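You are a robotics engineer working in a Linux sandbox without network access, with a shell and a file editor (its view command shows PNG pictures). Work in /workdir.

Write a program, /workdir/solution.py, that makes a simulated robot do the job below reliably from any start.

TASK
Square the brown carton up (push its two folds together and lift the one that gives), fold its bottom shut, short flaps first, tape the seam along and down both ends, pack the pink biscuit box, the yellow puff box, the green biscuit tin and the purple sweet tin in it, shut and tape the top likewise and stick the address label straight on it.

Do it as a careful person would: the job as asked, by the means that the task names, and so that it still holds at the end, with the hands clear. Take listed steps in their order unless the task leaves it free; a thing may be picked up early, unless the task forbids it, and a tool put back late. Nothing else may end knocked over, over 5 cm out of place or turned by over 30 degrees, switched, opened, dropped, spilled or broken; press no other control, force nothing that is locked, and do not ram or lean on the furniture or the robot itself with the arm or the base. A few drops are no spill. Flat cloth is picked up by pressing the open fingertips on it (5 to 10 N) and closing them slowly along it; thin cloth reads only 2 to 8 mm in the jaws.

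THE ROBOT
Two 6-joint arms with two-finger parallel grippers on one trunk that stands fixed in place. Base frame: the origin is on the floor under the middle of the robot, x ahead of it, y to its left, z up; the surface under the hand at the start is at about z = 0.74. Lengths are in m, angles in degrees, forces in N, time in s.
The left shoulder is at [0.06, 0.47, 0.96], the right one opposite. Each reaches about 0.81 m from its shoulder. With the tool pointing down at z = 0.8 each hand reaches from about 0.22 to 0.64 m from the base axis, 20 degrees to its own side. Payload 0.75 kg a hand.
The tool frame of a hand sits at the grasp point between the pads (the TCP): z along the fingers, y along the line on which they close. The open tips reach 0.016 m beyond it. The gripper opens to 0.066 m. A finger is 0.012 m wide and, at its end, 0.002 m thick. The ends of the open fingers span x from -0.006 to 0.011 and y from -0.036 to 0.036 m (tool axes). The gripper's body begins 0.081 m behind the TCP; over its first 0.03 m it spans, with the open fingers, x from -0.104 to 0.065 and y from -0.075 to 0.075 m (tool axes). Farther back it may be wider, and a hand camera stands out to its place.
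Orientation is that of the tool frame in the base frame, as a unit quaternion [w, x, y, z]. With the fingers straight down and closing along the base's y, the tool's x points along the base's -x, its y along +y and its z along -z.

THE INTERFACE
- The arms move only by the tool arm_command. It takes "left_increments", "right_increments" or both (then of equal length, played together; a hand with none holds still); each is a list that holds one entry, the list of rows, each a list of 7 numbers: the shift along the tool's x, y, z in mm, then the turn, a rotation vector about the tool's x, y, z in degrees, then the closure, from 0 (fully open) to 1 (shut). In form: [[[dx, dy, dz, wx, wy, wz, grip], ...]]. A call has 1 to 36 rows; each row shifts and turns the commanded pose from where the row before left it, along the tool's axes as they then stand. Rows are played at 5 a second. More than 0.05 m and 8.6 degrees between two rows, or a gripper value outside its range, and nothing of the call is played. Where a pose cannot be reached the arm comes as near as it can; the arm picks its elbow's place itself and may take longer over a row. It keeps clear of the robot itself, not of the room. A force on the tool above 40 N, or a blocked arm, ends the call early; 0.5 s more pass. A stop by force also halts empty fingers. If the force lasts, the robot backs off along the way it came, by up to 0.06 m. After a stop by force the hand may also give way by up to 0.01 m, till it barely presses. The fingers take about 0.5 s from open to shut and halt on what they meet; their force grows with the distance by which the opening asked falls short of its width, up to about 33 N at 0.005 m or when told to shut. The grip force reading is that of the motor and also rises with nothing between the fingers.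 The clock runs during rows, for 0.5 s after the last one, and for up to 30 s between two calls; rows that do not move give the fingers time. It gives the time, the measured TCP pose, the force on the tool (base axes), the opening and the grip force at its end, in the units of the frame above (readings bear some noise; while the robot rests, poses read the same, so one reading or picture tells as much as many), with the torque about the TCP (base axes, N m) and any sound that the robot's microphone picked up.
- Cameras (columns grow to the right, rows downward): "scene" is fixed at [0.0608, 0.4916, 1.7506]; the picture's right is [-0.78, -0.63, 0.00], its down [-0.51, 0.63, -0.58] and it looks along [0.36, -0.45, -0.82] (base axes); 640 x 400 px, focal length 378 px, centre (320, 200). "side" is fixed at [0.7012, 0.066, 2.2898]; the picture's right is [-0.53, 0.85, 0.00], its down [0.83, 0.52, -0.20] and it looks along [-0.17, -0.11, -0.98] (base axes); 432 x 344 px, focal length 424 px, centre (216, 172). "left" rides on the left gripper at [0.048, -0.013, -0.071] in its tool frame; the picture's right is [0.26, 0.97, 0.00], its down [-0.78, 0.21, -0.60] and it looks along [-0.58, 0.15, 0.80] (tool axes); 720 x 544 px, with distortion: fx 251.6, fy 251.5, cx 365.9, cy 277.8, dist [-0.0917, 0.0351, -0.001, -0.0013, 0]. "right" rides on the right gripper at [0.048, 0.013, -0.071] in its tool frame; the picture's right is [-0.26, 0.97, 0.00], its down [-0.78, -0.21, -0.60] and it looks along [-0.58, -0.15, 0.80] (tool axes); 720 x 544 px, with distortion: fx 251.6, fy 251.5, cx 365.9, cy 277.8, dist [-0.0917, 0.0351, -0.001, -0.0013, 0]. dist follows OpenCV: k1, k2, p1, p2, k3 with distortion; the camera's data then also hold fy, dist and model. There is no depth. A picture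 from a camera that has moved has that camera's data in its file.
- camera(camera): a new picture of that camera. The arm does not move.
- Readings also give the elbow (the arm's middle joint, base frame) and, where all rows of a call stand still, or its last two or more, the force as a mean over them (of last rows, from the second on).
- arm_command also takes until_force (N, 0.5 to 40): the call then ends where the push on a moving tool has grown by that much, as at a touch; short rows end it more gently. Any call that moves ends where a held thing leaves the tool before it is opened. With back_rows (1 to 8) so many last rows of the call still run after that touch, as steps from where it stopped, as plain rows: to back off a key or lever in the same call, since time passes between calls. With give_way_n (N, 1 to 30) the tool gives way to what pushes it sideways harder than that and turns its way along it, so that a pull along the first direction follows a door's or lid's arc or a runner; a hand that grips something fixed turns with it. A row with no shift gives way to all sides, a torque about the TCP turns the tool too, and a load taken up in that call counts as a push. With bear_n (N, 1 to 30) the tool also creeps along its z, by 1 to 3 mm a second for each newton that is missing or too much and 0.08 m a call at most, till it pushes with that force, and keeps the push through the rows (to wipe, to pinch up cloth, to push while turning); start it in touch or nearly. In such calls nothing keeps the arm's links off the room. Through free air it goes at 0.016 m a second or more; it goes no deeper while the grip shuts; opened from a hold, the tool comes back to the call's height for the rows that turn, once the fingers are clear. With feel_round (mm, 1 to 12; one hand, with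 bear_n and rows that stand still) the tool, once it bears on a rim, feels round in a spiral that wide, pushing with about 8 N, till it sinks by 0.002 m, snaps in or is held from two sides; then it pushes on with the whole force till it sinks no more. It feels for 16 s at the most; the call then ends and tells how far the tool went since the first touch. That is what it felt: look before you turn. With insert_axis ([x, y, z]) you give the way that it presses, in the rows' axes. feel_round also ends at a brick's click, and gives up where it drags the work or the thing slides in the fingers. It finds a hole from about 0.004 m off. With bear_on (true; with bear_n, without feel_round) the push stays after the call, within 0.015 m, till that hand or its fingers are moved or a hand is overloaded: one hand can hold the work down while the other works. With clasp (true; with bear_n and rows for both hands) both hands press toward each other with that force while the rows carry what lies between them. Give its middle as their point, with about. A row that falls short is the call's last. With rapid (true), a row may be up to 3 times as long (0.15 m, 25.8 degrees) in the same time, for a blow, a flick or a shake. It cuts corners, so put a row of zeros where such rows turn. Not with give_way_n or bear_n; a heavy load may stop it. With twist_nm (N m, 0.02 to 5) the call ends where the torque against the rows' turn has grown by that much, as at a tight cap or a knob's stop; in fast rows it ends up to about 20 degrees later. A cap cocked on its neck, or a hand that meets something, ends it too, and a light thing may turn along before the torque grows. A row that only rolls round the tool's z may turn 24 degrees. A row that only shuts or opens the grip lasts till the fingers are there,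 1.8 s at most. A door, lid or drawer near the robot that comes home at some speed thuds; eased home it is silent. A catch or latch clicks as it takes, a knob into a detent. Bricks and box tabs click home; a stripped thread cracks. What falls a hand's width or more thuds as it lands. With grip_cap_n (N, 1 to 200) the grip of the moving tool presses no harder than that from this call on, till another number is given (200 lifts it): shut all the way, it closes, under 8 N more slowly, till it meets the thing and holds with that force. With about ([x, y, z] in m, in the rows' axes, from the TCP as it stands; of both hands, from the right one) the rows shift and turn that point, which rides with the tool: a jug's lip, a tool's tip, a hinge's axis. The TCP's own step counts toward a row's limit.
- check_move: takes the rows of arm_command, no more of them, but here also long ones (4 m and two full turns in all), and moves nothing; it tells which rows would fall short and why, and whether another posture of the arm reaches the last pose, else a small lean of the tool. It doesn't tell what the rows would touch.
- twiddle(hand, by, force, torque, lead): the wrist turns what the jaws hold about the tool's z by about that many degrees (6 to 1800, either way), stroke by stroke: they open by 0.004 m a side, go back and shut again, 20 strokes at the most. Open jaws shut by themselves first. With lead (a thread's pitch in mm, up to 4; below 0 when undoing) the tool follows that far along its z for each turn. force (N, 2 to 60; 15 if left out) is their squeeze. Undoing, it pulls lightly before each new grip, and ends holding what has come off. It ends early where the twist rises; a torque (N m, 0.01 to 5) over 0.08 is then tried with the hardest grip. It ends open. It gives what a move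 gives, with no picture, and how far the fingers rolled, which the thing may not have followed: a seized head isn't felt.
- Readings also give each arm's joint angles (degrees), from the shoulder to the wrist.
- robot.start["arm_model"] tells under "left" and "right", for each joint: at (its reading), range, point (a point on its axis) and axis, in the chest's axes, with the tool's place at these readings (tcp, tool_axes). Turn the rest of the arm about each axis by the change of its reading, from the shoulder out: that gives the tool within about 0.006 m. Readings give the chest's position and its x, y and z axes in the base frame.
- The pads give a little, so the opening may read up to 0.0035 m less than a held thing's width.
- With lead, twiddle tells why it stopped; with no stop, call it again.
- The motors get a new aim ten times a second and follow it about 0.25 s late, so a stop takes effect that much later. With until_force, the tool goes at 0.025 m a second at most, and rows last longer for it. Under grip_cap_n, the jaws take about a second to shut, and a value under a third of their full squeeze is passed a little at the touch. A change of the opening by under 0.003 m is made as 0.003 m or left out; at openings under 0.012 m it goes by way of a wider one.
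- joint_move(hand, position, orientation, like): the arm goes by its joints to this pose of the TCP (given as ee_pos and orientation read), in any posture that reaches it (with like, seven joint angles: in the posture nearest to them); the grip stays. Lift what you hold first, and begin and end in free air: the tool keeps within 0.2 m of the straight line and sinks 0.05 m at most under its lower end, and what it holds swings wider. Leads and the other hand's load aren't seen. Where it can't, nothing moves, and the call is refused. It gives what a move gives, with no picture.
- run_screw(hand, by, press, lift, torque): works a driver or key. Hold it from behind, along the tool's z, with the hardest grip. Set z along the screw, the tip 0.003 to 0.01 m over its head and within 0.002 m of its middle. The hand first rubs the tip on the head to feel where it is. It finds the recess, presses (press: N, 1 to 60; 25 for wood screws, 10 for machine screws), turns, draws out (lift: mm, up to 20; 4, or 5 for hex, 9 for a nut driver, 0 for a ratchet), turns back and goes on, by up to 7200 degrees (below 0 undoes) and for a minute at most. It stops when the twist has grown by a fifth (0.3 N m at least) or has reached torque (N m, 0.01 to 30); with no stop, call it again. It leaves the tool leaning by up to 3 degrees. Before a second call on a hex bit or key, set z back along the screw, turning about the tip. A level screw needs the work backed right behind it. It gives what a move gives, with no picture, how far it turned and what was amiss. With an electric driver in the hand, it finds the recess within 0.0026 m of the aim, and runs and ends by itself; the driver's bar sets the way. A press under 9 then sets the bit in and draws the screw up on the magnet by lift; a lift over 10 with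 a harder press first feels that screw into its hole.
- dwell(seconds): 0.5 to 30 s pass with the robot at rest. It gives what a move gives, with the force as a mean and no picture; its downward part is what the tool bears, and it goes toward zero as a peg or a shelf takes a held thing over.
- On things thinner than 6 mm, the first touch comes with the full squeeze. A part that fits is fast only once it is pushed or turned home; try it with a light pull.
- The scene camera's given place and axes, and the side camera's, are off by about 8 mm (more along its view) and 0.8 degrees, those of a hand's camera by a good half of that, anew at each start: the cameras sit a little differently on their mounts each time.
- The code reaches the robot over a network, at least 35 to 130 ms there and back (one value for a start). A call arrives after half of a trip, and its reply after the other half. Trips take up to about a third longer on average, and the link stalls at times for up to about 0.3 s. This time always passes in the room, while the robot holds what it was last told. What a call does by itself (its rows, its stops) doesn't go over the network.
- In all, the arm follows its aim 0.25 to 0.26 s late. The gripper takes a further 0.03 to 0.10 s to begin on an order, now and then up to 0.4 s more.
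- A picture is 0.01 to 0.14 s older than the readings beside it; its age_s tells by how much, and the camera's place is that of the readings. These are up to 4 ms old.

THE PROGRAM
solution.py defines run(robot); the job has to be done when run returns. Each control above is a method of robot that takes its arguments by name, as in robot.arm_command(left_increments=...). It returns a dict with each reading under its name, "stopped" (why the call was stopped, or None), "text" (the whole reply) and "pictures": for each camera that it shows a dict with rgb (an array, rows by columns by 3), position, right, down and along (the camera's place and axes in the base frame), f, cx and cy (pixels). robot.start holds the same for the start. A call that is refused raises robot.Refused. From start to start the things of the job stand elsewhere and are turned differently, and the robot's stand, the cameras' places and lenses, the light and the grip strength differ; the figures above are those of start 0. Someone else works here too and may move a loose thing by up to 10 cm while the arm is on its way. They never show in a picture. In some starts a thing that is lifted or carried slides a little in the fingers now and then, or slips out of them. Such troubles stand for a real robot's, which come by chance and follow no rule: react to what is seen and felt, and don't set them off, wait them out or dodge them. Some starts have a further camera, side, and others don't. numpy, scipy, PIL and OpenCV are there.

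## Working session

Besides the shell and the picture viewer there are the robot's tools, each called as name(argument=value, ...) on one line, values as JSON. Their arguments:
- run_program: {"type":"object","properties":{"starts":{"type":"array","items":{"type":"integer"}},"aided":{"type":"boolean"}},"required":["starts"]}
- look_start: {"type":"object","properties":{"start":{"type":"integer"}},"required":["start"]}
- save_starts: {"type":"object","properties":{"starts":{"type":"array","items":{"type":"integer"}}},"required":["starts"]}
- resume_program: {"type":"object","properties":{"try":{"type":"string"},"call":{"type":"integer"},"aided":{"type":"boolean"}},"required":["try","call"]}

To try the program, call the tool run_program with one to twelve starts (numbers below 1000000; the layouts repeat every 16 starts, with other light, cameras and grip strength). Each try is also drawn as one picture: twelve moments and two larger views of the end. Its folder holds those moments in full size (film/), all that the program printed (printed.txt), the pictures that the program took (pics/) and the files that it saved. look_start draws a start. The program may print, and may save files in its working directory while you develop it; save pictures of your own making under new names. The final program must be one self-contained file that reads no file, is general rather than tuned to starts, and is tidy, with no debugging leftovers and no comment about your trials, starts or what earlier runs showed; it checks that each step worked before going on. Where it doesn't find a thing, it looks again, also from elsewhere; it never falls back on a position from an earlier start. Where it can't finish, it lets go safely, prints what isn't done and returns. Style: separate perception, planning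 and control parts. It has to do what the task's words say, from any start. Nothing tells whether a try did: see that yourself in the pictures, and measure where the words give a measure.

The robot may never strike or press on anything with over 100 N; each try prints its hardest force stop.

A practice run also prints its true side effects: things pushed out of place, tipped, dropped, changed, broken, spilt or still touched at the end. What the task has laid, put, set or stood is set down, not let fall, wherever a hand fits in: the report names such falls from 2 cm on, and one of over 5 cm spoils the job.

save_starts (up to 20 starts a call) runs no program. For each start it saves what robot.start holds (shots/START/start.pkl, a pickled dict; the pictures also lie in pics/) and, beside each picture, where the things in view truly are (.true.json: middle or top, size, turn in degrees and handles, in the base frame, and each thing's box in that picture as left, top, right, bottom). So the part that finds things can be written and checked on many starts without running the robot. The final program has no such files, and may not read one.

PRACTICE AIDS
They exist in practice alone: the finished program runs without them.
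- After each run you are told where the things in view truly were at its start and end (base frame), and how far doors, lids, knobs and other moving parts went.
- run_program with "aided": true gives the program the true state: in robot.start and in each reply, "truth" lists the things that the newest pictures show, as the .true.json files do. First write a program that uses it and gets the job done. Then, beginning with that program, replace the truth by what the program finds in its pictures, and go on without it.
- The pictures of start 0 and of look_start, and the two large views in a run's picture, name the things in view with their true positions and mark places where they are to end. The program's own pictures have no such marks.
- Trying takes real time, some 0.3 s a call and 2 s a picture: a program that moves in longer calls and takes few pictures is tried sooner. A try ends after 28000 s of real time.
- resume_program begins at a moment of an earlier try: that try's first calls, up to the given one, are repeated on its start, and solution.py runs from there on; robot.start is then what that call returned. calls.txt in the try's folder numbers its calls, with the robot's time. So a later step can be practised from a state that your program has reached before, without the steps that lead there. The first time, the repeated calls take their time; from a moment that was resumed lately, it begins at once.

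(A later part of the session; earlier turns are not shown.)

resume_program(try="096_start7", call=243, aided=true)

```text
start 7: the program ran to its end; ended at 478 s after 70 calls; force stops 0; side effects: post carton back bottom is still touched; post gun is still touched; picture: runs/097_start7/film.png
truly, at the start (base frame, m): brown carton middle [0.311, 0.059, 0.742], turned -63.0 degrees; pink biscuit box middle [0.457, 0.376, 0.766], turned 152.0 degrees; brown carton inside top [0.274, 0.04, 0.818], turned -63.0 degrees; yellow puff box middle [0.412, 0.291, 0.766], turned 152.0 degrees; green biscuit tin middle [0.361, 0.426, 0.766], turned 152.0 degrees; purple sweet tin middle [0.316, 0.341, 0.766], turned 152.0 degrees; address label middle [0.568, -0.416, 0.815], turned -97.0 degrees; brown carton front bottom flap middle [0.235, 0.019, 0.742], turned to 0.0 degrees (shut 90.0, open 0.0); brown carton left bottom flap middle [0.222, 0.052, 0.748], turned to 0.0 degrees (shut 90.0, open 0.0); brown carton left wall middle [0.295, 0.09, 0.748], turned to 2.0 degrees (shut 90.0, open 0.0); brown carton back wall middle [0.38, -0.074, 0.751], turned to 178.0 degrees (shut 90.0, open 0.0); brown carton back bottom flap middle [0.304, -0.114, 0.751], turned to 0.0 degrees (shut 90.0, open 0.0); brown carton left top flap middle [0.368, 0.128, 0.748], turned to 0.0 degrees (shut 90.0, open 0.0); brown carton front top flap middle [0.388, 0.099, 0.742], turned to 0.0 degrees (shut 90.0, open 0.0); order board middle [0.394, 0.354, 0.744], turned 152.0 degrees; brown carton back top flap middle [0.457, -0.034, 0.751], turned to 0.0 degrees (shut 90.0, open 0.0)
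truly, at the end (base frame, m): pink biscuit box middle [0.457, 0.376, 0.766], turned 152.0 degrees; brown carton inside top [0.441, -0.022, 0.906], turned -30.0 degrees; yellow puff box middle [0.412, 0.291, 0.766], turned 152.0 degrees; green biscuit tin middle [0.361, 0.426, 0.766], turned 152.0 degrees; purple sweet tin middle [0.316, 0.341, 0.766], turned 152.0 degrees; address label middle [0.568, -0.416, 0.815], turned -97.0 degrees; brown carton back bottom flap middle [0.464, 0.01, 0.912], turned to 90.6 degrees (shut 90.0, open 0.0); brown carton left bottom flap middle [0.379, 0.013, 0.905], turned to 95.0 degrees (shut 90.0, open 0.0); brown carton back wall middle [0.483, 0.043, 0.864], turned to 91.6 degrees (shut 90.0, open 0.0); blue tape gun middle [0.246, 0.124, 0.924], turned -45.0 degrees; brown carton left wall middle [0.346, 0.033, 0.864], turned to 88.4 degrees (shut 90.0, open 0.0); brown carton front bottom flap middle [0.422, -0.055, 0.912], turned to 90.3 degrees (shut 90.0, open 0.0); brown carton back top flap middle [0.484, 0.044, 0.778], turned to -1.5 degrees (shut 90.0, open 0.0); brown carton left top flap middle [0.346, 0.033, 0.782], turned to 0.0 degrees (shut 90.0, open 0.0); brown carton front top flap middle [0.403, -0.088, 0.778], turned to 0.2 degrees (shut 90.0, open 0.0); order board middle [0.394, 0.354, 0.744], turned 152.0 degrees
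truly, parts that move: brown carton front bottom flap turns from 90 (shut) to 0 (open) degrees: 0 at the start, -1.1 to 90.5 on the way, 90.3 at the end; brown carton left bottom flap turns from 90 (shut) to 0 (open) degrees: 0 at the start, -0.7 to 167.6 on the way, 95 at the end; brown carton left wall turns from 90 (shut) to 0 (open) degrees: 2 at the start, 2 to 135 on the way, 88.4 at the end; brown carton back wall turns from 90 (shut) to 0 (open) degrees: 178 at the start, 45 to 178 on the way, 91.6 at the end; brown carton back bottom flap turns from 90 (shut) to 0 (open) degrees: 0 at the start, -1 to 90.6 on the way, 90.6 at the end; brown carton left top flap turns from 90 (shut) to 0 (open) degrees: 0 at the start, 0 to 0 on the way, 0 at the end; brown carton front top flap turns from 90 (shut) to 0 (open) degrees: 0 at the start, -0.8 to 1.8 on the way, 0.2 at the end; brown carton back top flap turns from 90 (shut) to 0 (open) degrees: 0 at the start, -1.5 to 3.6 on the way, -1.5 at the end
EXC
```

```bash
cd /workdir/dev; W=400 ./lg | grep -v heard
```

```text
097_start7/
-1 -72 7 0 0 1,-117,-43 w22.7 R | 0,-115,-36 w22.7 | 0,-115,-24 w22.7 | 1,-115,-15 w22.7 mid [ 0.417 -0.026 0.864] yaw 48.
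1 22 7 -0.004 0 0,107,-9 w24.1 | 1,107,-15 w24.1 | 1,107,-25 w24.1 | 1,107,-35 w24.1 mid [ 0.418 -0.026 0.864] yaw 48.
-1 -72 10 0 0 3,-102,-42 w24.5 R | 2,-102,-35 w24.5 | 3,-102,-24 w24.5 | 3,-102,-16 w24.5 mid [ 0.418 -0.026 0.864] yaw 48.
1 22 10 -0.004 0 2,98,-9 w25.9 RS | 4,98,-13 w25.9 | 4,98,-20 w25.9 | 5,99,-26 w25.9 mid [ 0.418 -0.027 0.864] yaw 48.
-1 -82 7 0 0 0,-119,-43 w24.1 | 0,-116,-38 w24.1 | 0,-116,-26 w24.1 | -0,-116,-19 w24.1 mid [ 0.418 -0.027 0.864] yaw 48.
1 30 7 -0.004 0 -0,112,-11 w25.5 | -0,111,-17 w25.5 | -1,111,-28 w25.5 | -0,111,-36 w25.5 mid [ 0.418 -0.027 0.864] yaw 49.
-1 -90 7 0 0 0,-120,-46 w25.2 | 0,-117,-41 w25.5 | 0,-118,-29 w25.5 | -0,-117,-21 w25.5 mid [ 0.418 -0.027 0.864] yaw 49.
Traceback (most recent call last):
 File "solution.py", line 1896, in run
 if EXPERIMENT: EXPERIMENT(JOB)
 ~~~~~~~~~~^^^^^
 File "solution.py", line 1932, in EXPERIMENT
 one(-1,*a); one(1,*c)
 ~~~^^^^^^
 File "solution.py", line 1929, in one
 b.press(right=0); b.move(0.1,right=[P(0.03,zs[-1]),P(0.03,0.05,pitch*0.7-7)])
 ~~~~~~^^^^^^^^^^^^^^^^^^^^^^^^^^^^^^^^^^^^^^^^^^^^^^^^^^^^^
 File "solution.py", line 1158, in move
 self.play(paths, grips)
 ~~~~~~~~~^^^^^^^^^^^^^^
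 File "solution.py", line 1092, in play
 raise Trouble(stopped)
<run_path>.Trouble: stopped in row 9 (right hand): the arm was blocked

end 313 478.1 mid [ 0.443 -0.022 0.864] yaw 60.0 tilt 90 bbf=91 btf=-2 fbf=90 lbf=95 lw=88 rbf~96 
```

```bash
cd /workdir/dev; ls; wc -l a_geom.py b_vision.py b_zplan.py c_control.py d_job.py z_run.py harness.py; cat mk
```

```text
a_geom.py
b_vision.py
b_zplan.py
base0.py
c_control.py
cal.pkl
cal0.py
cal1.py
cal2.py
cal3.py
cals.pkl
d_job.py
dry.py
dry2.py
dv.py
e1.py
e10.py
e11.py
e12.py
e13.py
e14.py
e2.py
e3.py
e4.py
e5.py
e6.py
e7.py
e8.py
e9.py
fr.py
fr2.py
gs.txt
harness.py
last
lg
mk
mont.py
mv.py
old_d_task.txt
old_harness.txt
sm
stiff.py
t.py
t1.py
t2.py
t3.py
x1.py
x2.py
x3.py
x4.py
z_run.py
  196 a_geom.py
  435 b_vision.py
  289 b_zplan.py
  285 c_control.py
  566 d_job.py
   18 z_run.py
  122 harness.py
 1911 total
#!/bin/bash
# ./mk 'python lines' : dev build ; ./mk final : final build
cd /workdir/dev
if [ "$1" = final ]; then cat a_geom.py b_vision.py b_zplan.py c_control.py d_job.py z_run.py > ../solution.py
else cat a_geom.py b_vision.py b_zplan.py c_control.py d_job.py z_run.py harness.py > ../solution.py; if [ -f "$1" ]; then cat $1 >> ../solution.py; else echo "$1" >> ../solution.py; fi; fi
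python3 -m py_compile ../solution.py
```

```bash
cd /workdir/dev; cat a_geom.py; cat c_control.py
```

```text
from contextlib import suppress
from functools import partial
from itertools import cycle

import numpy as np
import cv2
from scipy.ndimage import map_coordinates
from scipy.optimize import least_squares
from scipy.spatial.transform import Rotation

# ======================================================================
# Geometry and kinematics
# ======================================================================

X, Y, Z = np.eye(3)
SIDE = {"left": 1, "right": -1}
TABLE = 0.74
JOINT_RANGE = np.array([[-175, 175], [-104, 70], [2, 178], [-175, 175], [-105, 126], [-175, 175]], float)
UPPER_ARM, UPPER_ARM_BEND = np.hypot(0.3, 0.06), np.arctan2(0.06, 0.3)
FOREARM, HAND_LENGTH = 0.3, 0.2
TIP = 0.016


class Trouble(Exception):
    """A step of the job cannot be done or did not work."""


def unit(v):
    v = np.asarray(v, float)
    return v / np.linalg.norm(v)


def sind(deg):
    return np.sin(np.radians(deg))


def cosd(deg):
    return np.cos(np.radians(deg))


def wrap(deg, period=360.0):
    return (deg + period / 2) % period - period / 2


def heading(v):
    return np.degrees(np.arctan2(v[1], v[0]))


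def rot_x(deg):
    c, s = cosd(deg), sind(deg)
    return np.array([[1, 0, 0], [0, c, -s], [0, s, c]])


def rot_y(deg):
    c, s = cosd(deg), sind(deg)
    return np.array([[c, 0, s], [0, 1, 0], [-s, 0, c]])


def rot_z(deg):
    c, s = cosd(deg), sind(deg)
    return np.array([[c, -s, 0], [s, c, 0], [0, 0, 1]])


def rot_vec(degrees):
    return cv2.Rodrigues(np.radians(np.asarray(degrees, float)))[0]


def turn_of(R):
    """Rotation vector of a matrix, in degrees."""
    return np.degrees(Rotation.from_matrix(R).as_rotvec())


def pose(p=(0, 0, 0), R=None):
    T = np.eye(4)
    T[:3, 3] = p
    if R is not None:
        T[:3, :3] = R
    return T


def flat_pose(x, y, yaw, z=TABLE):
    return pose((x, y, z), rot_z(yaw))


def small_pose(v):
    """Pose from a shift in mm and a rotation vector in degrees."""
    return pose(np.asarray(v[:3]) / 1000, rot_vec(v[3:6]))


def inv(T):
    return pose(-T[:3, :3].T @ T[:3, 3], T[:3, :3].T)


def at(T, points):
    return np.asarray(points, float) @ T[:3, :3].T + T[:3, 3]


def shifted(T, d):
    return pose(T[:3, 3] + np.asarray(d, float), T[:3, :3])


def about(point, R):
    """The motion that turns by R about a point."""
    point = np.asarray(point, float)
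    return pose(point - R @ point, R)


def blend(A, B, t):
    R = A[:3, :3] @ rot_vec(turn_of(A[:3, :3].T @ B[:3, :3]) * t)
    return pose(A[:3, 3] * (1 - t) + B[:3, 3] * t, R)


def square_up(R):
    u, _, v = np.linalg.svd(R)
    return u @ v


def tool(azimuth, tilt, roll=0.0):
    """Fingers leaning by tilt from straight down toward azimuth; at roll 0 the camera is on the low side."""
    return rot_z(azimuth) @ rot_y(180 - tilt) @ rot_z(roll)


def tip_pose(point, R):
    """The tool pose that has the middle of the fingertips at a point."""
    return pose(np.asarray(point, float) - TIP * R[:, 2], R)


def shoulder(hand):
    return np.array([0.06, 0.47 * SIDE[hand], 0.96])


def arm_frames(hand, q):
    """Shoulder, elbow, wrist and TCP, and the frame after each joint."""
    s = SIDE[hand]
    R1 = rot_z(-s * q[0])
    R2 = R1 @ rot_y(q[1])
    R3 = R2 @ rot_y(q[2])
    R4 = R3 @ rot_z(-s * q[3])
    R5 = R4 @ rot_y(q[4])
    R6 = R5 @ rot_z(-s * q[5])
    elbow = shoulder(hand) + R2 @ (0.06, 0, 0.3)
    wrist = elbow + FOREARM * R3[:, 2]
    return (shoulder(hand), elbow, wrist, wrist + HAND_LENGTH * R6[:, 2]), (R1, R2, R3, R4, R5, R6)


def forward(hand, q):
    points, frames = arm_frames(hand, q)
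    return pose(points[3], frames[5])


def postures(hand, T):
    """The joint angles for a tool pose, with the wrist plain and flipped; none if the pose is too far."""
    s, R = SIDE[hand], T[:3, :3]
    w = T[:3, 3] - HAND_LENGTH * R[:, 2] - shoulder(hand)
    c = (w @ w - UPPER_ARM ** 2 - FOREARM ** 2) / (2 * UPPER_ARM * FOREARM)
    if abs(c) > 1:
        return []
    bend = np.arccos(c)
    lean = np.arctan2(np.hypot(w[0], w[1]), w[2]) - np.arctan2(FOREARM * np.sin(bend), UPPER_ARM + FOREARM * c)
    swing, lift, elbow = heading(w), np.degrees(lean - UPPER_ARM_BEND), np.degrees(bend + UPPER_ARM_BEND)
    M = (rot_z(swing) @ rot_y(lift + elbow)).T @ R
    pitch = np.degrees(np.arccos(np.clip(M[2, 2], -1, 1)))
    return [np.array([-s * swing, lift, elbow, -s * heading(k * M[:2, 2]), k * pitch,
                      -s * heading((-k * M[2, 0], k * M[2, 1]))]) for k in (1, -1)]


def inverse(hand, T, near):
    return min(postures(hand, T), key=lambda q: np.abs(q - near).sum(), default=None)


def room_in_joints(q, offsets=0.0):
    """Degrees to the nearest joint limit; a nearly straight elbow counts as one."""
    if q is None:
        return -90.0
    q = q - offsets
    return float(min(np.min(q - JOINT_RANGE[:, 0]), np.min(JOINT_RANGE[:, 1] - q), q[2] - 18))


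def jacobian(hand, q):
    (p0, p1, p2, p3), R = arm_frames(hand, q)
    s = SIDE[hand]
    axes = np.array([-s * R[0][:, 2], R[1][:, 1], R[2][:, 1], -s * R[3][:, 2], R[4][:, 1], -s * R[5][:, 2]])
    return np.vstack([np.cross(axes, p3 - np.array([p0, p0, p1, p2, p2, p2])).T, axes.T])


def gravity_torques(hand, q, load):
    """Joint torques from the arm's weight and a load (mass, place in the tool frame)."""
    (p0, p1, p2, p3), R = arm_frames(hand, q)
    J = jacobian(hand, q)
    masses = [(0.8, (p0 + p1) / 2 + 0.05 * R[1][:, 2], 2), (0.7, (p1 + p2) / 2, 3),
              (0.75, p2 + R[5] @ (-0.01, 0, 0.09), 6), (load[0], p3 + R[5] @ load[1], 6)]
    torques = np.zeros(6)
    for mass, centre, joints in masses:
        weight = -9.81 * mass * Z
        torques[:joints] += (J.T @ np.r_[weight, np.cross(centre - p3, weight)])[:joints]
    return torques


# ======================================================================
# Control
# ======================================================================

ROW_TIME, ROW_SHIFT, ROW_TURN, CALL_ROWS = 0.2, 0.042, 7.0, 36
FULL_OPENING = 0.066
JOINT_GIVE = np.array([0.9, 0.14, 0.15, 0.55, 0.55, 1.0])     # degrees per N m
JOINT_PLAY = np.array([0.06, 0.27, 0.27, 0.1, 0.17, 0.12])    # degrees, from friction
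PLAY_PER_TORQUE = np.array([0, 0.06, 0, 0, 0, 0])
NO_LOAD = (0.0, np.zeros(3))
NOTHING = np.zeros((0, 3))
OPEN, SHUT = 0.0, 1.0
FINGERTIP = np.array((0.0025, 0, 0.017))


def closure(opening):
    return float(np.clip(1 - opening / FULL_OPENING, 0, 1))


def camera_mount(hand):
    s = SIDE[hand]
    axes = [[0.256 * s, -0.776, -0.5763], [0.9666, 0.2063 * s, 0.152 * s], [0.001 * s, -0.596, 0.803]]
    return pose((0.048, -0.0133 * s, -0.0707), square_up(np.array(axes)))


class Arm:
    """One arm: its calibration, its last readings and the command that it holds."""

    def __init__(self, hand):
        self.hand = hand
        self.offsets = np.zeros(6)
        self.mount = camera_mount(hand)
        self.cast = np.zeros(2)
        self.blind = np.False_
        self.read = None
        self.aim = None
        self.command = None
        self.synced = False
        self.lean = np.zeros(6)
        self.grip = OPEN
        self.load = NO_LOAD
        self.held = NOTHING
        self.push = np.zeros(3)
        self.push_point = FINGERTIP
        self.width = FULL_OPENING

    def take_readings(self, reply):
        joints = np.array(reply[self.hand + "_joint angles"], float)[[0, 1, 3, 4, 5, 6]]
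        J = jacobian(self.hand, joints)[:3]
        miss = np.array(reply[self.hand + "_ee_pos"]) - forward(self.hand, joints)[:3, 3]
        self.read = joints + np.degrees(J.T @ np.linalg.solve(J @ J.T + 0.01 * np.eye(3), miss))
        self.width = reply[self.hand + "_width"]

    @property
    def joints(self):
        return self.read + self.offsets

    @property
    def pose(self):
        return forward(self.hand, self.joints)

    @property
    def goal(self):
        return forward(self.hand, self.aim)

    @property
    def outline(self):
        return np.vstack([HAND_OUTLINE, self.held])

    def command_for(self, q, lean):
        """The pose to command so that the soft joints come to rest at q."""
        torques = gravity_torques(self.hand, q, self.load)
        play = JOINT_PLAY + PLAY_PER_TORQUE * np.abs(torques)
        lever = forward(self.hand, q)[:3, :3] @ self.push_point
        torques = torques - jacobian(self.hand, q).T @ np.r_[self.push, np.cross(lever, self.push)]
        return forward(self.hand, q - self.offsets - JOINT_GIVE * torques + play * lean)

    def joints_along(self, poses):
        q, path = self.aim, []
        for T in poses:
            q = inverse(self.hand, T, q)
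            if room_in_joints(q, self.offsets) < 0:
                raise Trouble(f"the {self.hand} hand cannot reach {np.round(T[:3, 3], 3)}")
            path.append(q)
        return path


def row_between(A, B, grip):
    D = inv(A) @ B
    return [*(D[:3, 3] * 1000).tolist(), *turn_of(D[:3, :3]).tolist(), float(grip)]


def rows_needed(A, B, speed):
    """How many rows the step takes at a speed in m/s; turns are slowed in proportion."""
    step = min(ROW_SHIFT, speed * ROW_TIME)
    turn = min(ROW_TURN, 1.5 + 250 * step)
    return max(np.linalg.norm(B[:3, 3] - A[:3, 3]) / step, np.linalg.norm(turn_of(A[:3, :3].T @ B[:3, :3])) / turn)


def joint_rows(hand, route):
    rows = []
    for start, end in zip(route, route[1:]):
        poses = [forward(hand, q) for q in np.linspace(start, end, 9)]
        count = int(8 * max(rows_needed(A, B, 1.0) for A, B in zip(poses, poses[1:]))) + 1
        rows += list(np.linspace(start, end, count + 1)[1:])
    return rows


class Body:
    """Both arms and the link to the robot."""

    def __init__(self, robot):
        self.robot = robot
        self.arms = {hand: Arm(hand) for hand in SIDE}
        self.obstacles = {}
        self.heard = ""
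        self.note(robot.start)

    def note(self, reply):
        self.heard += "".join(line for line in reply.get("text", "").splitlines() if line.startswith("heard"))
        for arm in self.arms.values():
            arm.take_readings(reply)
        return reply

    def other(self, hand):
        return self.arms["left" if hand == "right" else "right"]

    def views(self, *hands):
        self.play({hand: [self.arms[hand].aim] for hand in hands})
        return [View(self.robot.camera(camera=hand)["pictures"][hand], self.arms[hand],
                     [at(self.other(hand).pose, HAND_OUTLINE)]) for hand in hands]

    def place(self, hand, T):
        """Go to a pose by a joint move, after which the commanded pose is known exactly."""
        arm = self.arms[hand]
        q = inverse(hand, T, arm.joints)
        lean = np.clip((q - arm.joints) / 0.3, -1, 1)
        command = arm.command_for(q, lean)
        x, y, z, w = Rotation.from_matrix(command[:3, :3]).as_quat()
        like = np.insert(q - arm.offsets, 2, 0.0)
        self.note(self.robot.joint_move(hand=hand, position=command[:3, 3].tolist(),
                                        orientation=[w, x, y, z], like=like.tolist()))
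        arm.aim, arm.lean, arm.command, arm.synced = q, lean, command, True

    def resync(self, *hands):
        """In free air, renew the commanded pose of hands that were stopped."""
        for hand in hands:
            if not self.arms[hand].synced:
                self.place(hand, self.arms[hand].goal)

    def play(self, paths, grips=None, **options):
        """Play joint paths, one entry a row."""
        count = max(len(path) for path in paths.values())
        steps = {}
        for hand, path in paths.items():
            arm = self.arms[hand]
            grip = (grips or {}).get(hand, arm.grip)
            grip = [grip] * count if np.isscalar(grip) else list(grip) + [grip[-1]] * count
            q, lean, steps[hand] = arm.aim, arm.lean, []
            for i in range(count):
                ahead = path[min(i, len(path) - 1)]
                lean, q = np.clip(lean + (ahead - q) / 0.15, -1, 1), ahead
                steps[hand].append((q, lean, arm.command_for(q, lean), grip[i]))
        while any(steps.values()):
            steps = self.split_long_rows(steps)
            count = len(next(iter(steps.values())))
            size = int(np.ceil(count / np.ceil(count / CALL_ROWS)))
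            stopped, done = self.send({hand: s[:size] for hand, s in steps.items()}, options)
            if stopped and not self.only_card_gave_way(stopped):
                raise Trouble(stopped)
            steps = {hand: s[done:] for hand, s in steps.items()}

    def only_card_gave_way(self, stopped):
        """A flap that folds away between the fingers is reported like a lost load."""
        return "left the tool" in stopped and not any(len(arm.held) for arm in self.arms.values())

    def split_long_rows(self, steps):
        before = {hand: (arm.aim, arm.lean, arm.command, arm.grip) for hand, arm in self.arms.items()}
        result = {hand: [] for hand in steps}
        for row in zip(*steps.values()):
            pairs = {hand: (before[hand], step) for hand, step in zip(steps, row)}
            parts = int(max(rows_needed(a[2], b[2], 1.0) for a, b in pairs.values()) / 1.17) + 1
            for hand, (a, b) in pairs.items():
                for t in np.arange(1, parts + 1) / parts:
                    result[hand].append((a[0] + (b[0] - a[0]) * t, b[1], blend(a[2], b[2], t), b[3]))
                before[hand] = b
        return result

    def send(self, steps, options):
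        rows = {}
        for hand, part in steps.items():
            commands = [self.arms[hand].command] + [step[2] for step in part]
            rows[hand + "_increments"] = [[row_between(A, step[2], step[3]) for A, step in zip(commands, part)]]
        reply = self.note(self.robot.arm_command(**rows, **options))
        stopped = reply["stopped"] or ("out of reach" if "out of reach" in reply["text"] else None)
        done = len(part)
        digits = stopped.split("row ")[1].split()[0].strip(":,;") if "row " in (stopped or "") else ""
        if digits.isdigit():
            done = int(np.clip(int(digits), 1, done))
        for hand, part in steps.items():
            arm = self.arms[hand]
            if stopped:
                self.follow_stop(arm, part, done - 1, stopped)
            else:
                arm.aim, arm.lean, arm.command, arm.grip = part[-1]
        return stopped, done

    def follow_stop(self, arm, part, row, why):
        """Work out where a stop has left the commanded pose."""
        measured = forward(arm.hand, arm.read)
        arm.grip, arm.lean = part[row][3], part[row][1]
        if "row's line" in why:
            line = [arm.command] + [step[2] for step in part]
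            along = [blend(line[row], line[row + 1], t) for t in np.linspace(-2, 1, 61)]
            arm.command = min(along, key=lambda T: np.linalg.norm(T[:3, 3] - measured[:3, 3]))
        else:
            arm.command = arm.command_for(arm.joints, 0) if "left the tool" in why else measured
        arm.aim, arm.synced = arm.joints, False

    def move(self, speed, grips=None, **waypoints):
        """Straight tool moves through waypoints; with both hands the waypoints are passed together."""
        waypoints = {hand: [w] if isinstance(w, np.ndarray) else list(w) for hand, w in waypoints.items()}
        last = {hand: self.arms[hand].goal for hand in waypoints}
        legs = [{hand: w[min(i, len(w) - 1)] for hand, w in waypoints.items()}
                for i in range(max(len(w) for w in waypoints.values()))]
        ends = [last] + legs
        lengths = [max(1e-6, *(rows_needed(a[h], b[h], speed) for h in a)) for a, b in zip(ends, legs)]
        lengths = [np.ceil(n) if n > 1.5 else n for n in lengths]
        marks = np.r_[0, np.cumsum(lengths)]
        poses = {hand: [] for hand in waypoints}
        for s in np.linspace(0, marks[-1], max(1, int(np.ceil(marks[-1] - 1e-3))) + 1)[1:]:
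            i = min(len(legs) - 1, int(np.searchsorted(marks, s) - 1))
            for hand in poses:
                poses[hand].append(blend(ends[i][hand], legs[i][hand], (s - marks[i]) / lengths[i]))
        paths = {hand: self.arms[hand].joints_along(p) for hand, p in poses.items()}
        self.play(paths, grips)

    def swing(self, grips=None, **routes):
        """Free moves through joint waypoints."""
        paths = {hand: joint_rows(hand, [self.arms[hand].aim, *route]) for hand, route in routes.items()}
        self.play(paths, grips)

    def travel(self, grips=None, **targets):
        """Go round all obstacles to joint angles, or to the first of some poses that are to be passed next."""
        self.resync(*targets)
        now = {hand: arm.aim for hand, arm in self.arms.items()}
        routes = {}
        for hand, target in targets.items():
            arm, other = self.arms[hand], self.other(hand)
            end = posture_for(hand, target, arm.aim, arm.offsets) if isinstance(target, list) else target
            obstacles = [*self.obstacles.values(), Obstacle(forward(other.hand, now[other.hand]), other.outline)]
            routes[hand] = find_route(hand, arm.outline, arm.aim, end, obstacles)
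            now[hand] = end
        if len(routes) == 2 and pass_freely({hand: [self.arms[hand].aim, *route] for hand, route in routes.items()}):
            return self.swing(grips, **routes)
        for hand, route in routes.items():
            self.swing(grips, **{hand: route})

    def approach(self, speed, grips=None, **ways):
        """Travel to the first pose of each way and move through the second; the rest only choose the posture."""
        self.travel(grips, **ways)
        self.move(speed, **{hand: way[1] for hand, way in ways.items()})

    def press(self, **forces):
        """Set the force with which hands bear on what they touch in the next moves."""
        for hand, force in forces.items():
            self.arms[hand].push = np.zeros(3) + force

    def hold(self, rows=1, cap=None, **grips):
        """Stand still and work the fingers."""
        self.play({hand: [self.arms[hand].aim] * rows for hand in grips}, grips, **({"grip_cap_n": cap} if cap else {}))

    def feel_down(self, *hands):
        """Lower hands step by step till they meet a surface. Returns how far each has sunk."""
        start = {hand: self.arms[hand].goal[2, 3] for hand in hands}
        moving = list(hands)
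        for _ in range(9):
            before = {hand: self.arms[hand].pose[2, 3] for hand in moving}
            self.move(0.02, **{hand: shifted(self.arms[hand].goal, -0.0025 * Z) for hand in moving})
            moving = [hand for hand in moving if before[hand] - self.arms[hand].pose[2, 3] > 0.0011]
            if not moving:
                return {hand: start[hand] - self.arms[hand].pose[2, 3] for hand in hands}
        raise Trouble("the fingertips meet nothing")
```

```bash
cd /workdir/dev; sed -n 1,300p d_job.py
```

```text
# ======================================================================
# The job
# ======================================================================

CALIBRATION_POSTURES = {
    "left": [(51, 18, 100, 58, 60, 28), (56, 36, 79, 50, 43, 38), (50, 44, 59, 43, 90, 53),
             (54, 30, 77, 10, 99, -20), (58, 45, 48, -39, 99, -61), (47, 34, 71, -32, 67, -86),
             (45, 27, 87, -29, 30, -117), (53, 50, 51, -9, 34, -160), (67, 29, 94, -55, 67, -29),
             (40, 46, 55, -164, -39, 21), (50, 44, 59, -137, -90, -127), (57, 52, 49, 138, -58, 46),
             (53, 40, 74, 144, -23, 55), (61, 31, 78, 129, -70, 90), (51, 42, 55, 154, -95, 117),
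             (41, 48, 60, 42, 33, 164)],
    "right": [(38, 14, 107, 40, 76, -4), (44, 46, 63, 35, 104, 2), (66, 25, 94, -41, 88, -25),
              (52, 49, 51, -38, 92, -84), (64, 48, 58, -45, 48, -155), (36, 35, 74, -14, 35, -150),
              (43, 18, 102, -59, 30, -84), (51, 34, 82, -124, -47, -102), (57, 40, 60, -153, -90, -110),
              (37, 35, 76, -164, -24, 6), (66, 31, 85, 159, -21, -6), (50, 43, 55, 148, -49, 30),
              (42, 39, 65, 161, -93, 102), (62, 20, 101, 124, -66, 119), (55, 28, 97, 65, 35, 36),
              (54, 38, 75, 11, 29, 164)]}
SURVEY = ((0.43, 0.37, 0, 5), (0.5, 0.33, -40, 25), (0.34, 0.38, -60, 15), (0.45, 0.52, 20, 5), (0.6, 0.4, 0, 25))
SQUEEZES = ((0.02, 15), (0.017, 17), (0.023, 17))       # opening of the right fingers, force
TAPING_PLACE = flat_pose(0.42, -0.025, 42)
BOTH_OPEN = dict.fromkeys(SIDE, OPEN)
BOTH_POINTED = dict.fromkeys(SIDE, closure(0.002))


def require(condition, otherwise):
    if not condition:
        raise Trouble(otherwise)


def is_near(A, B, distance, degrees=180):
    D = inv(A) @ B
    return np.linalg.norm(D[:2, 3]) < distance and abs(heading(D[:3, 0])) <= degrees


def both(pose_of):
    return {hand: pose_of(hand) for hand in SIDE}


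class Job:
    """The steps of the job. Each looks first, and raises Trouble unless it sees or feels that it has worked."""

    def __init__(self, robot):
        self.body = Body(robot)
        self.left, self.right = self.body.arms.values()
        self.carton = None
        self.things = {}
        self.squeezes = cycle(SQUEEZES)

    def steps(self):
        def shutting(side):
            return [(f"fold the short flaps of the {side}", self.fold_short_flaps),
                    (f"fold the long flaps of the {side}", self.fold_long_flaps), (f"tape the {side}", self.tape_seam)]

        return [("find the carton", self.calibrate), ("find the other things", self.survey),
                ("square the carton up", self.square_up), ("stand it bottom up", self.stand_up), *shutting("bottom"),
                ("set the carton straight", self.set_straight), ("turn it over", self.turn_over),
                ("open its flaps wide", self.spread_flaps),
                *((f"pack the {name}", partial(self.pack, name)) for name in BOXES + TINS),
                *shutting("top"), ("stick the label on", self.stick_label), ("take the hands away", self.park)]

    # ---- looking

    def calibrate(self):
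        body, views = self.body, []
        for hand in SIDE:
            body.place(hand, forward(hand, PARK))
        for hand, postures in CALIBRATION_POSTURES.items():
            for posture in postures:
                body.swing(**{hand: [np.array(posture, float)]})
                views += body.views(hand)
            body.swing(**{hand: [PARK]})
        carton = calibrate(views)
        require(carton, "the flat carton is not seen, or it was moved meanwhile")
        for arm in body.arms.values():
            arm.aim, arm.synced = arm.joints, False
        self.expect(carton)

    def survey(self):
        for hand, names in (("left", BOXES + TINS), ("right", (GUN, LABEL))):
            for x, y, azimuth, tilt in SURVEY:
                missing = [name for name in names if name not in self.things]
                if missing:
                    view = self.look(hand, (x, y * SIDE[hand], TABLE + 0.04), azimuth * SIDE[hand], tilt, 0.33)
                    found = {name: find_thing(view, name) for name in missing}
                    self.things.update({name: place for name, place in found.items() if place is not None})
        missing = [name for name in (*BOXES, *TINS, GUN, LABEL) if name not in self.things]
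        require(not missing, "not seen: " + ", ".join(missing))
        self.body.obstacles["leaflet"] = Obstacle(self.things[LABEL], [(0.11, -0.4, -0.1), (0.4, 0.25, 0.2)])

    def look(self, hand, target, azimuth, tilt, distance):
        self.body.travel({hand: OPEN}, **{hand: [viewpoint(hand, np.array(target), azimuth, tilt, distance)]})
        return self.body.views(hand)[0]

    def see_thing(self, name):
        hand = "left" if name in BOXES + TINS else "right"
        for azimuth, tilt, distance in ((0, 5, 0.25), (40, 15, 0.33), (-40, 15, 0.33)):
            place = find_thing(self.look(hand, self.things[name][:3, 3], azimuth, tilt, distance), name, self.things[name])
            if place is not None:
                self.things[name] = place
                return place
        raise Trouble(f"the {name} is not seen")

    def expect(self, carton):
        frame = flat_pose(carton.x, carton.y, carton.yaw)
        self.body.obstacles["carton"] = Obstacle(frame, at(inv(frame), np.vstack(carton.solids())))
        self.carton = carton
        return carton

    def see_carton(self, *others, spread=(3, 8, 8, 8, 8), hands=tuple(SIDE)):
        """Measure the carton, which is as expected or like one of the others."""
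        target = self.carton.middle[:3, 3]
        for azimuth, tilt, distance in ((50, 30, 0.33), (25, 20, 0.38), (80, 35, 0.38)):
            self.body.travel(dict.fromkeys(hands, OPEN),
                             **{hand: [viewpoint(hand, target, -SIDE[hand] * azimuth, tilt, distance)] for hand in hands})
            carton = find_carton(self.body.views(*hands), [self.carton, *others], np.array(spread, float))
            if carton:
                return self.expect(carton)
        raise Trouble("the carton is not seen as it should be")

    def push_both(self, frame, left, right):
        self.body.press(left=frame[:3, :3] @ left, right=frame[:3, :3] @ right)

    # ---- squaring up

    def square_up(self):
        hands = [shifted(at_low_fold(), 0.016 * Y), shifted(in_rising_fold(2), -0.016 * Y)]
        places = [flat_pose(x, y, 0) for x in (0.45, 0.465) for y in (0.03, 0.02, 0.04, 0.01, 0, -0.015, -0.03, 0.05)]
        place = roomiest(places, [shifted(T, -0.02 * X) for T in hands], self.things)
        for _ in range(7):
            others = [Carton.lying_on(self.carton.base, shear) for shear in (FLAT, 65, 35)]
            carton = self.see_carton(*others, spread=(15, 0, 0, 0, 0))
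            if abs(carton.shear) < 18:
                return
            if carton.shear < 79:
                self.raise_walls()
            elif is_near(carton.base, place, 0.014, 4):
                self.pop_open(*next(self.squeezes))
            else:
                self.drag_flat(place)
        raise Trouble("the carton does not stay open")

    def drag_flat(self, place):
        body, base = self.body, self.carton.base

        def tips(hand, frame, up):
            return within_reach(hand, raised(frame @ on_flat_carton(hand), up))

        way = [blend(base, place, t) for t in (0.25, 0.5, 0.75, 1)]
        body.approach(0.12, BOTH_OPEN, **both(lambda h: [tips(h, base, 0.1), tips(h, base, 0.008), tips(h, place, 0)]))
        sunk = body.feel_down(*SIDE)
        body.press(left=-6 * Z, right=-6 * Z)
        body.move(0.06, **both(lambda h: [tips(h, frame, 0.008 - sunk[h]) for frame in way]))
        lag = np.mean([(arm.goal - arm.pose)[:3, 3] for arm in body.arms.values()], axis=0) * (1, 1, 0)
        body.move(0.03, **both(lambda h: shifted(body.arms[h].goal, lag)))
        body.press(left=0, right=0)
        body.move(0.04, **both(lambda h: tips(h, place, 0.012)))
        body.move(0.15, **both(lambda h: tips(h, place, 0.1)))
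        self.expect(Carton.lying_on(place, FLAT))

    def bend(self, base, level, right_pose, angles, push, tilt=None):
        """Lead the right fold up through some angles, while the left hand, leaning by tilt, backs the low one."""
        self.push_both(base, (0, -push[0], -1.5), (0, push[0], -push[1]))
        right = [within_reach("right", raised(base @ right_pose(a), level["right"])) for a in np.linspace(*angles, 6)[1:]]
        left = {"left": raised(base @ at_low_fold(tilt, 0.003 * (tilt > 30)), level["left"])} if tilt else {}
        self.body.move(0.05, right=right, **left)

    def reach_folds(self, base, right, opening, feeling):
        """Come down beside both folds. Returns how much higher than expected the feeling hands find the table."""
        self.body.approach(0.12, {"left": closure(STOP_OPENING), "right": closure(opening)},
                           left=[base @ shifted(at_low_fold(), (0, 0.016, up)) for up in (0.11, 0.007)],
                           right=[base @ shifted(right, (0, -0.016, up)) for up in (0.11, 0.007)])
        sunk = self.body.feel_down(*feeling)
        require(min(sunk.values()) > 0, "the fingers have come down on something")
        return both(lambda h: 0.007 - sunk.get(h, sunk["left"]))

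    def spread_of_hands(self):
        """How much farther apart the hands are than they would be on the folds of a carton that follows them."""
        return ((self.left.pose - self.left.goal) - (self.right.pose - self.right.goal))[1, 3]

    def pop_open(self, opening, force):
        """Push the folds together and lift the right one, till the creases keep the walls a little apart."""
        body, base = self.body, self.carton.base @ pose(-0.02 * X)
        aside, fold = flat_pose(0.43, min(base[1, 3], -0.04), 0), partial(in_rising_fold, opening=opening)
        level = self.reach_folds(base, fold(2), opening, SIDE)
        self.push_both(base, (0, -5, -2), (0, 5, -1.5))
        body.move(0.02, left=raised(base @ at_low_fold(), level["left"]), right=raised(base @ fold(2), level["right"]))
        self.bend(base, level, fold, (2, 11), (5, 0), STOP_TILT)
        require(self.spread_of_hands() > -0.011, "the folds are not between the fingers")
        for angles, push in (((11, 11), (9, 0.5)), ((11, 11), (12, 1)), ((11, 12), (force, 1)), ((12, 20), (force, 2)),
                             ((20, 24), (11, 2)), ((24, 45), (7, 2))):
            self.bend(base, level, fold, angles, push, STOP_TILT)
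        gave = abs(self.spread_of_hands()) < 0.014
        way = ((aside, (45, 50), (6, 3), STOP_TILT), (aside, (50, 62), (6, 3), 38), (aside, (62, 85), (5, 5), 38),
               (aside, (85, 62), (3, 2), 38), (aside, (62, 50), (3, 1), STOP_TILT), (base, (50, 50), (3, 1), STOP_TILT),
               (base, (50, 22), (0, 0), STOP_TILT)) if gave else ((base, (45, 3), (3, 0), STOP_TILT),)
        for frame, angles, push, tilt in way:
            self.bend(frame, level, fold, angles, push, tilt)
        body.press(left=0, right=0)
        body.move(0.08, **both(lambda h: [shifted(body.arms[h].goal, (0, 0.015 * SIDE[h], up)) for up in (0.004, 0.1)]))
        self.expect(Carton.lying_on(self.carton.base, 68 if gave else FLAT))

    def raise_walls(self):
        """Bend the walls well past square, so that they spring back to about square."""
        body, base, angle = self.body, self.carton.base, 90 - self.carton.shear
        aside, half_up = flat_pose(0.45, min(base[1, 3], -0.04), 0), max(angle, 50)
        level = self.reach_folds(base, round_rising_fold(angle, 0.008), 0.055, ["left"])
        body.move(0.025, left=raised(base @ at_low_fold(), level["left"]),
                  right=raised(base @ round_rising_fold(angle, 0.008), level["right"]))
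        for frame, angles, push, tilt in (
                (base, (angle, angle), (4, 1), STOP_TILT), (base, (angle, half_up), (7, 3), STOP_TILT),
                (aside, (half_up, half_up), (7, 3), STOP_TILT), (aside, (half_up, 72), (7, 5), 38), (aside, (72, 90), (5, 8), 38)):
            self.bend(frame, level, round_rising_fold, angles, push, tilt)
        body.press(left=0, right=(0, 4, -12))
        body.move(0.05, left=shifted(self.left.goal, (0, 0.012, 0.015)), right=self.right.goal)
        body.move(0.15, left=[shifted(self.left.goal, d) for d in ((0, 0.01, 0.07), (0, 0.13, 0.13))])
        for angles, push in (((90, 107), (3, 9)), ((107, 121), (1, 6)), ((121, 136), (0, 4)), ((136, 97), (0, 3))):
            self.bend(aside, level, round_rising_fold, angles, push)
        body.press(left=0, right=0)
        body.move(0.05, right=[shifted(self.right.goal, (0, -back, up)) for back, up in ((0.01, 0.012), (0.06, 0.016))])
        body.move(0.15, right=shifted(self.right.goal, (0, -0.02, 0.07)))
        self.expect(Carton.lying_on(aside, 9))

    def stand_up(self):
        """Take the carton by its short bottom flaps and stand it on the open top ones."""
        body, carton = self.body, self.carton
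        if carton.stance != "lying":
            carton = self.see_carton(Carton.lying_on(flat_pose(0.45, -0.02, 0), 9), spread=(8, 0, 0, 0, 0))
        if carton.stance == "lying":
            standing = Carton.standing("bottom up", flat_pose(0.37, -0.015, 0), (0, 0, 0, 0))
            way = [blend(carton.middle, standing.middle, a / 90) for a in range(0, 91, 10)]
            for frame, a in zip(way, range(0, 91, 10)):
                frame[2, 3] = TABLE + 0.012 + (HALF_HEIGHT + FLAP) * sind(a) + (HALF_WIDTH + CARD) * cosd(a)
            pinch = both(lambda h: carton.rim @ pinching_short_flap(h, carton.shear))
            carry = both(lambda h: [frame @ pose(HALF_HEIGHT * Z) @ pinching_short_flap(h, 2) for frame in way + [standing.middle]])
            back = pose(-0.075 * Z)
            body.approach(0.12, BOTH_OPEN, **both(lambda h: [shifted(pinch[h] @ back, (0, 0.03 * SIDE[h], 0.09)), pinch[h] @ back, *carry[h]]))
            body.move(0.08, **pinch)
            body.hold(4, left=SHUT, right=SHUT)
            require(all(0.0012 < arm.width < 0.006 for arm in body.arms.values()), "the flaps are not in the fingers")
            self.expect(standing)
            body.move(0.1, **carry)
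            body.hold(3, left=closure(0.03), right=closure(0.03))
            body.move(0.1, **both(lambda h: pose(carry[h][-1][:3, 3] + (-0.01, 0, 0.085), tool(0, -10))))
            self.see_carton()

    # ---- shutting

    def fold_short_flaps(self):
        """Fold the short flaps in, crease them against their walls, and by that grip set the carton aslant."""
        body, rim = self.body, self.see_carton().rim

        def pushing(hand, angle, radius=0.047, off=CARD):
            return within_reach(hand, rim @ over_short_wall(hand, *on_flap(angle, radius, off)))

        body.approach(0.1, BOTH_OPEN, **both(lambda h: [pushing(h, 0, 0.11, 0.035), pushing(h, 0, 0.055, 0.02), pushing(h, 80)]))
        for start, inward, down in ((0, 3, 0), (40, 1, 2)):
            self.push_both(rim, (0, -inward, -down), (0, inward, -down))
            body.move(0.05, **both(lambda h: [pushing(h, start + step) for step in range(0, 41, 10)]))
        body.press(left=-3 * Z, right=-3 * Z)
        body.move(0.05, **both(lambda h: [rim @ over_short_wall(h, 0.045, -0.01), rim @ over_short_wall(h, 0.04, -0.03)]))
        body.press(left=0, right=0)
        shutting = [closure(opening) for opening in (0.05, 0.036, 0.024, 0.016, 0.011, 0.011)]
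        body.hold(6, cap=200, left=shutting, right=shutting)

        aslant = self.expect(Carton.standing(self.carton.stance, TAPING_PLACE, (*self.carton.flaps[:2], 95, 95))).rim
        lift = 0.012 if self.carton.stance == "bottom up" else 0.002
        way = [raised(blend(rim, aslant, t), lift) for t in np.linspace(0, 1, 6)] + [aslant]
        body.move(0.07, **both(lambda h: [frame @ over_short_wall(h, 0.04, -0.03) for frame in way]))
        body.hold(4, left=OPEN, right=OPEN)
        body.move(0.1, **both(lambda h: [within_reach(h, aslant @ over_short_wall(h, *place), 0.585)
                                         for place in ((0.05, 0.01), (0.03, 0.11))]))
        near, far = self.carton.flaps[:2]
        carton = self.see_carton(*(self.carton.with_flaps(near, far, *short) for short in ((10, 95), (95, 10))))
        require(min(carton.flaps[2:]) > 60, "a short flap stands open")

    def fold_long_flaps(self):
        body, rim = self.body, self.carton.rim
        off = 0.022 + FLAP * sind(max(0, -min(self.carton.flaps[:2])))
        body.approach(0.1, BOTH_POINTED, **both(lambda h: [
            within_reach(h, rim @ on_long_flap(h, *place)) for place in ((0, 0.105, off), (0, 0.048, off), (0,), (95,))]))
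        for start, end, inward, down in ((0, 0, 4, 0), (0, 40, 6, 2), (40, 70, 3, 6), (70, 95, 0, 9)):
            self.push_both(rim, (-inward, 0, -down), (inward, 0, -down))
            body.move(0.05, **both(lambda h: [rim @ on_long_flap(h, a) for a in np.linspace(start, end, 5)]))
        body.press(left=0, right=0)
        body.move(0.1, **both(lambda h: [rim @ on_long_flap(h, 60), rim @ on_long_flap(h, 30),
                                         rim @ shifted(on_long_flap(h, 25), (0, 0.05 * SIDE[h], 0.06))]))
        self.expect(self.carton.with_flaps(45, 45, 95, 95))
        carton = self.see_carton(*(self.carton.with_flaps(*long, 95, 95) for long in ((0, 45), (45, 0))), spread=(3, 12, 12, 0, 0))
        require(min(carton.flaps[:2]) > 18, "a long flap stands open")

    def tape_seam(self):
        body, shut = self.body, (90, 90, 95, 95)
        rim = self.see_carton(self.carton.with_flaps(45, 45, 95, 95), spread=(3, 12, 12, 0, 0)).rim
        body.approach(0.1, {"left": OPEN}, left=[rim @ astride_seam(up) for up in (0.09, 0.03, 0)])
        body.press(left=-12 * Z)
        body.move(0.05, left=rim @ astride_seam(0))
        require((self.left.pose - self.left.goal)[2, 3] < 0.014, "the long flaps do not go down")
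        self.expect(self.carton.with_flaps(*shut))
```

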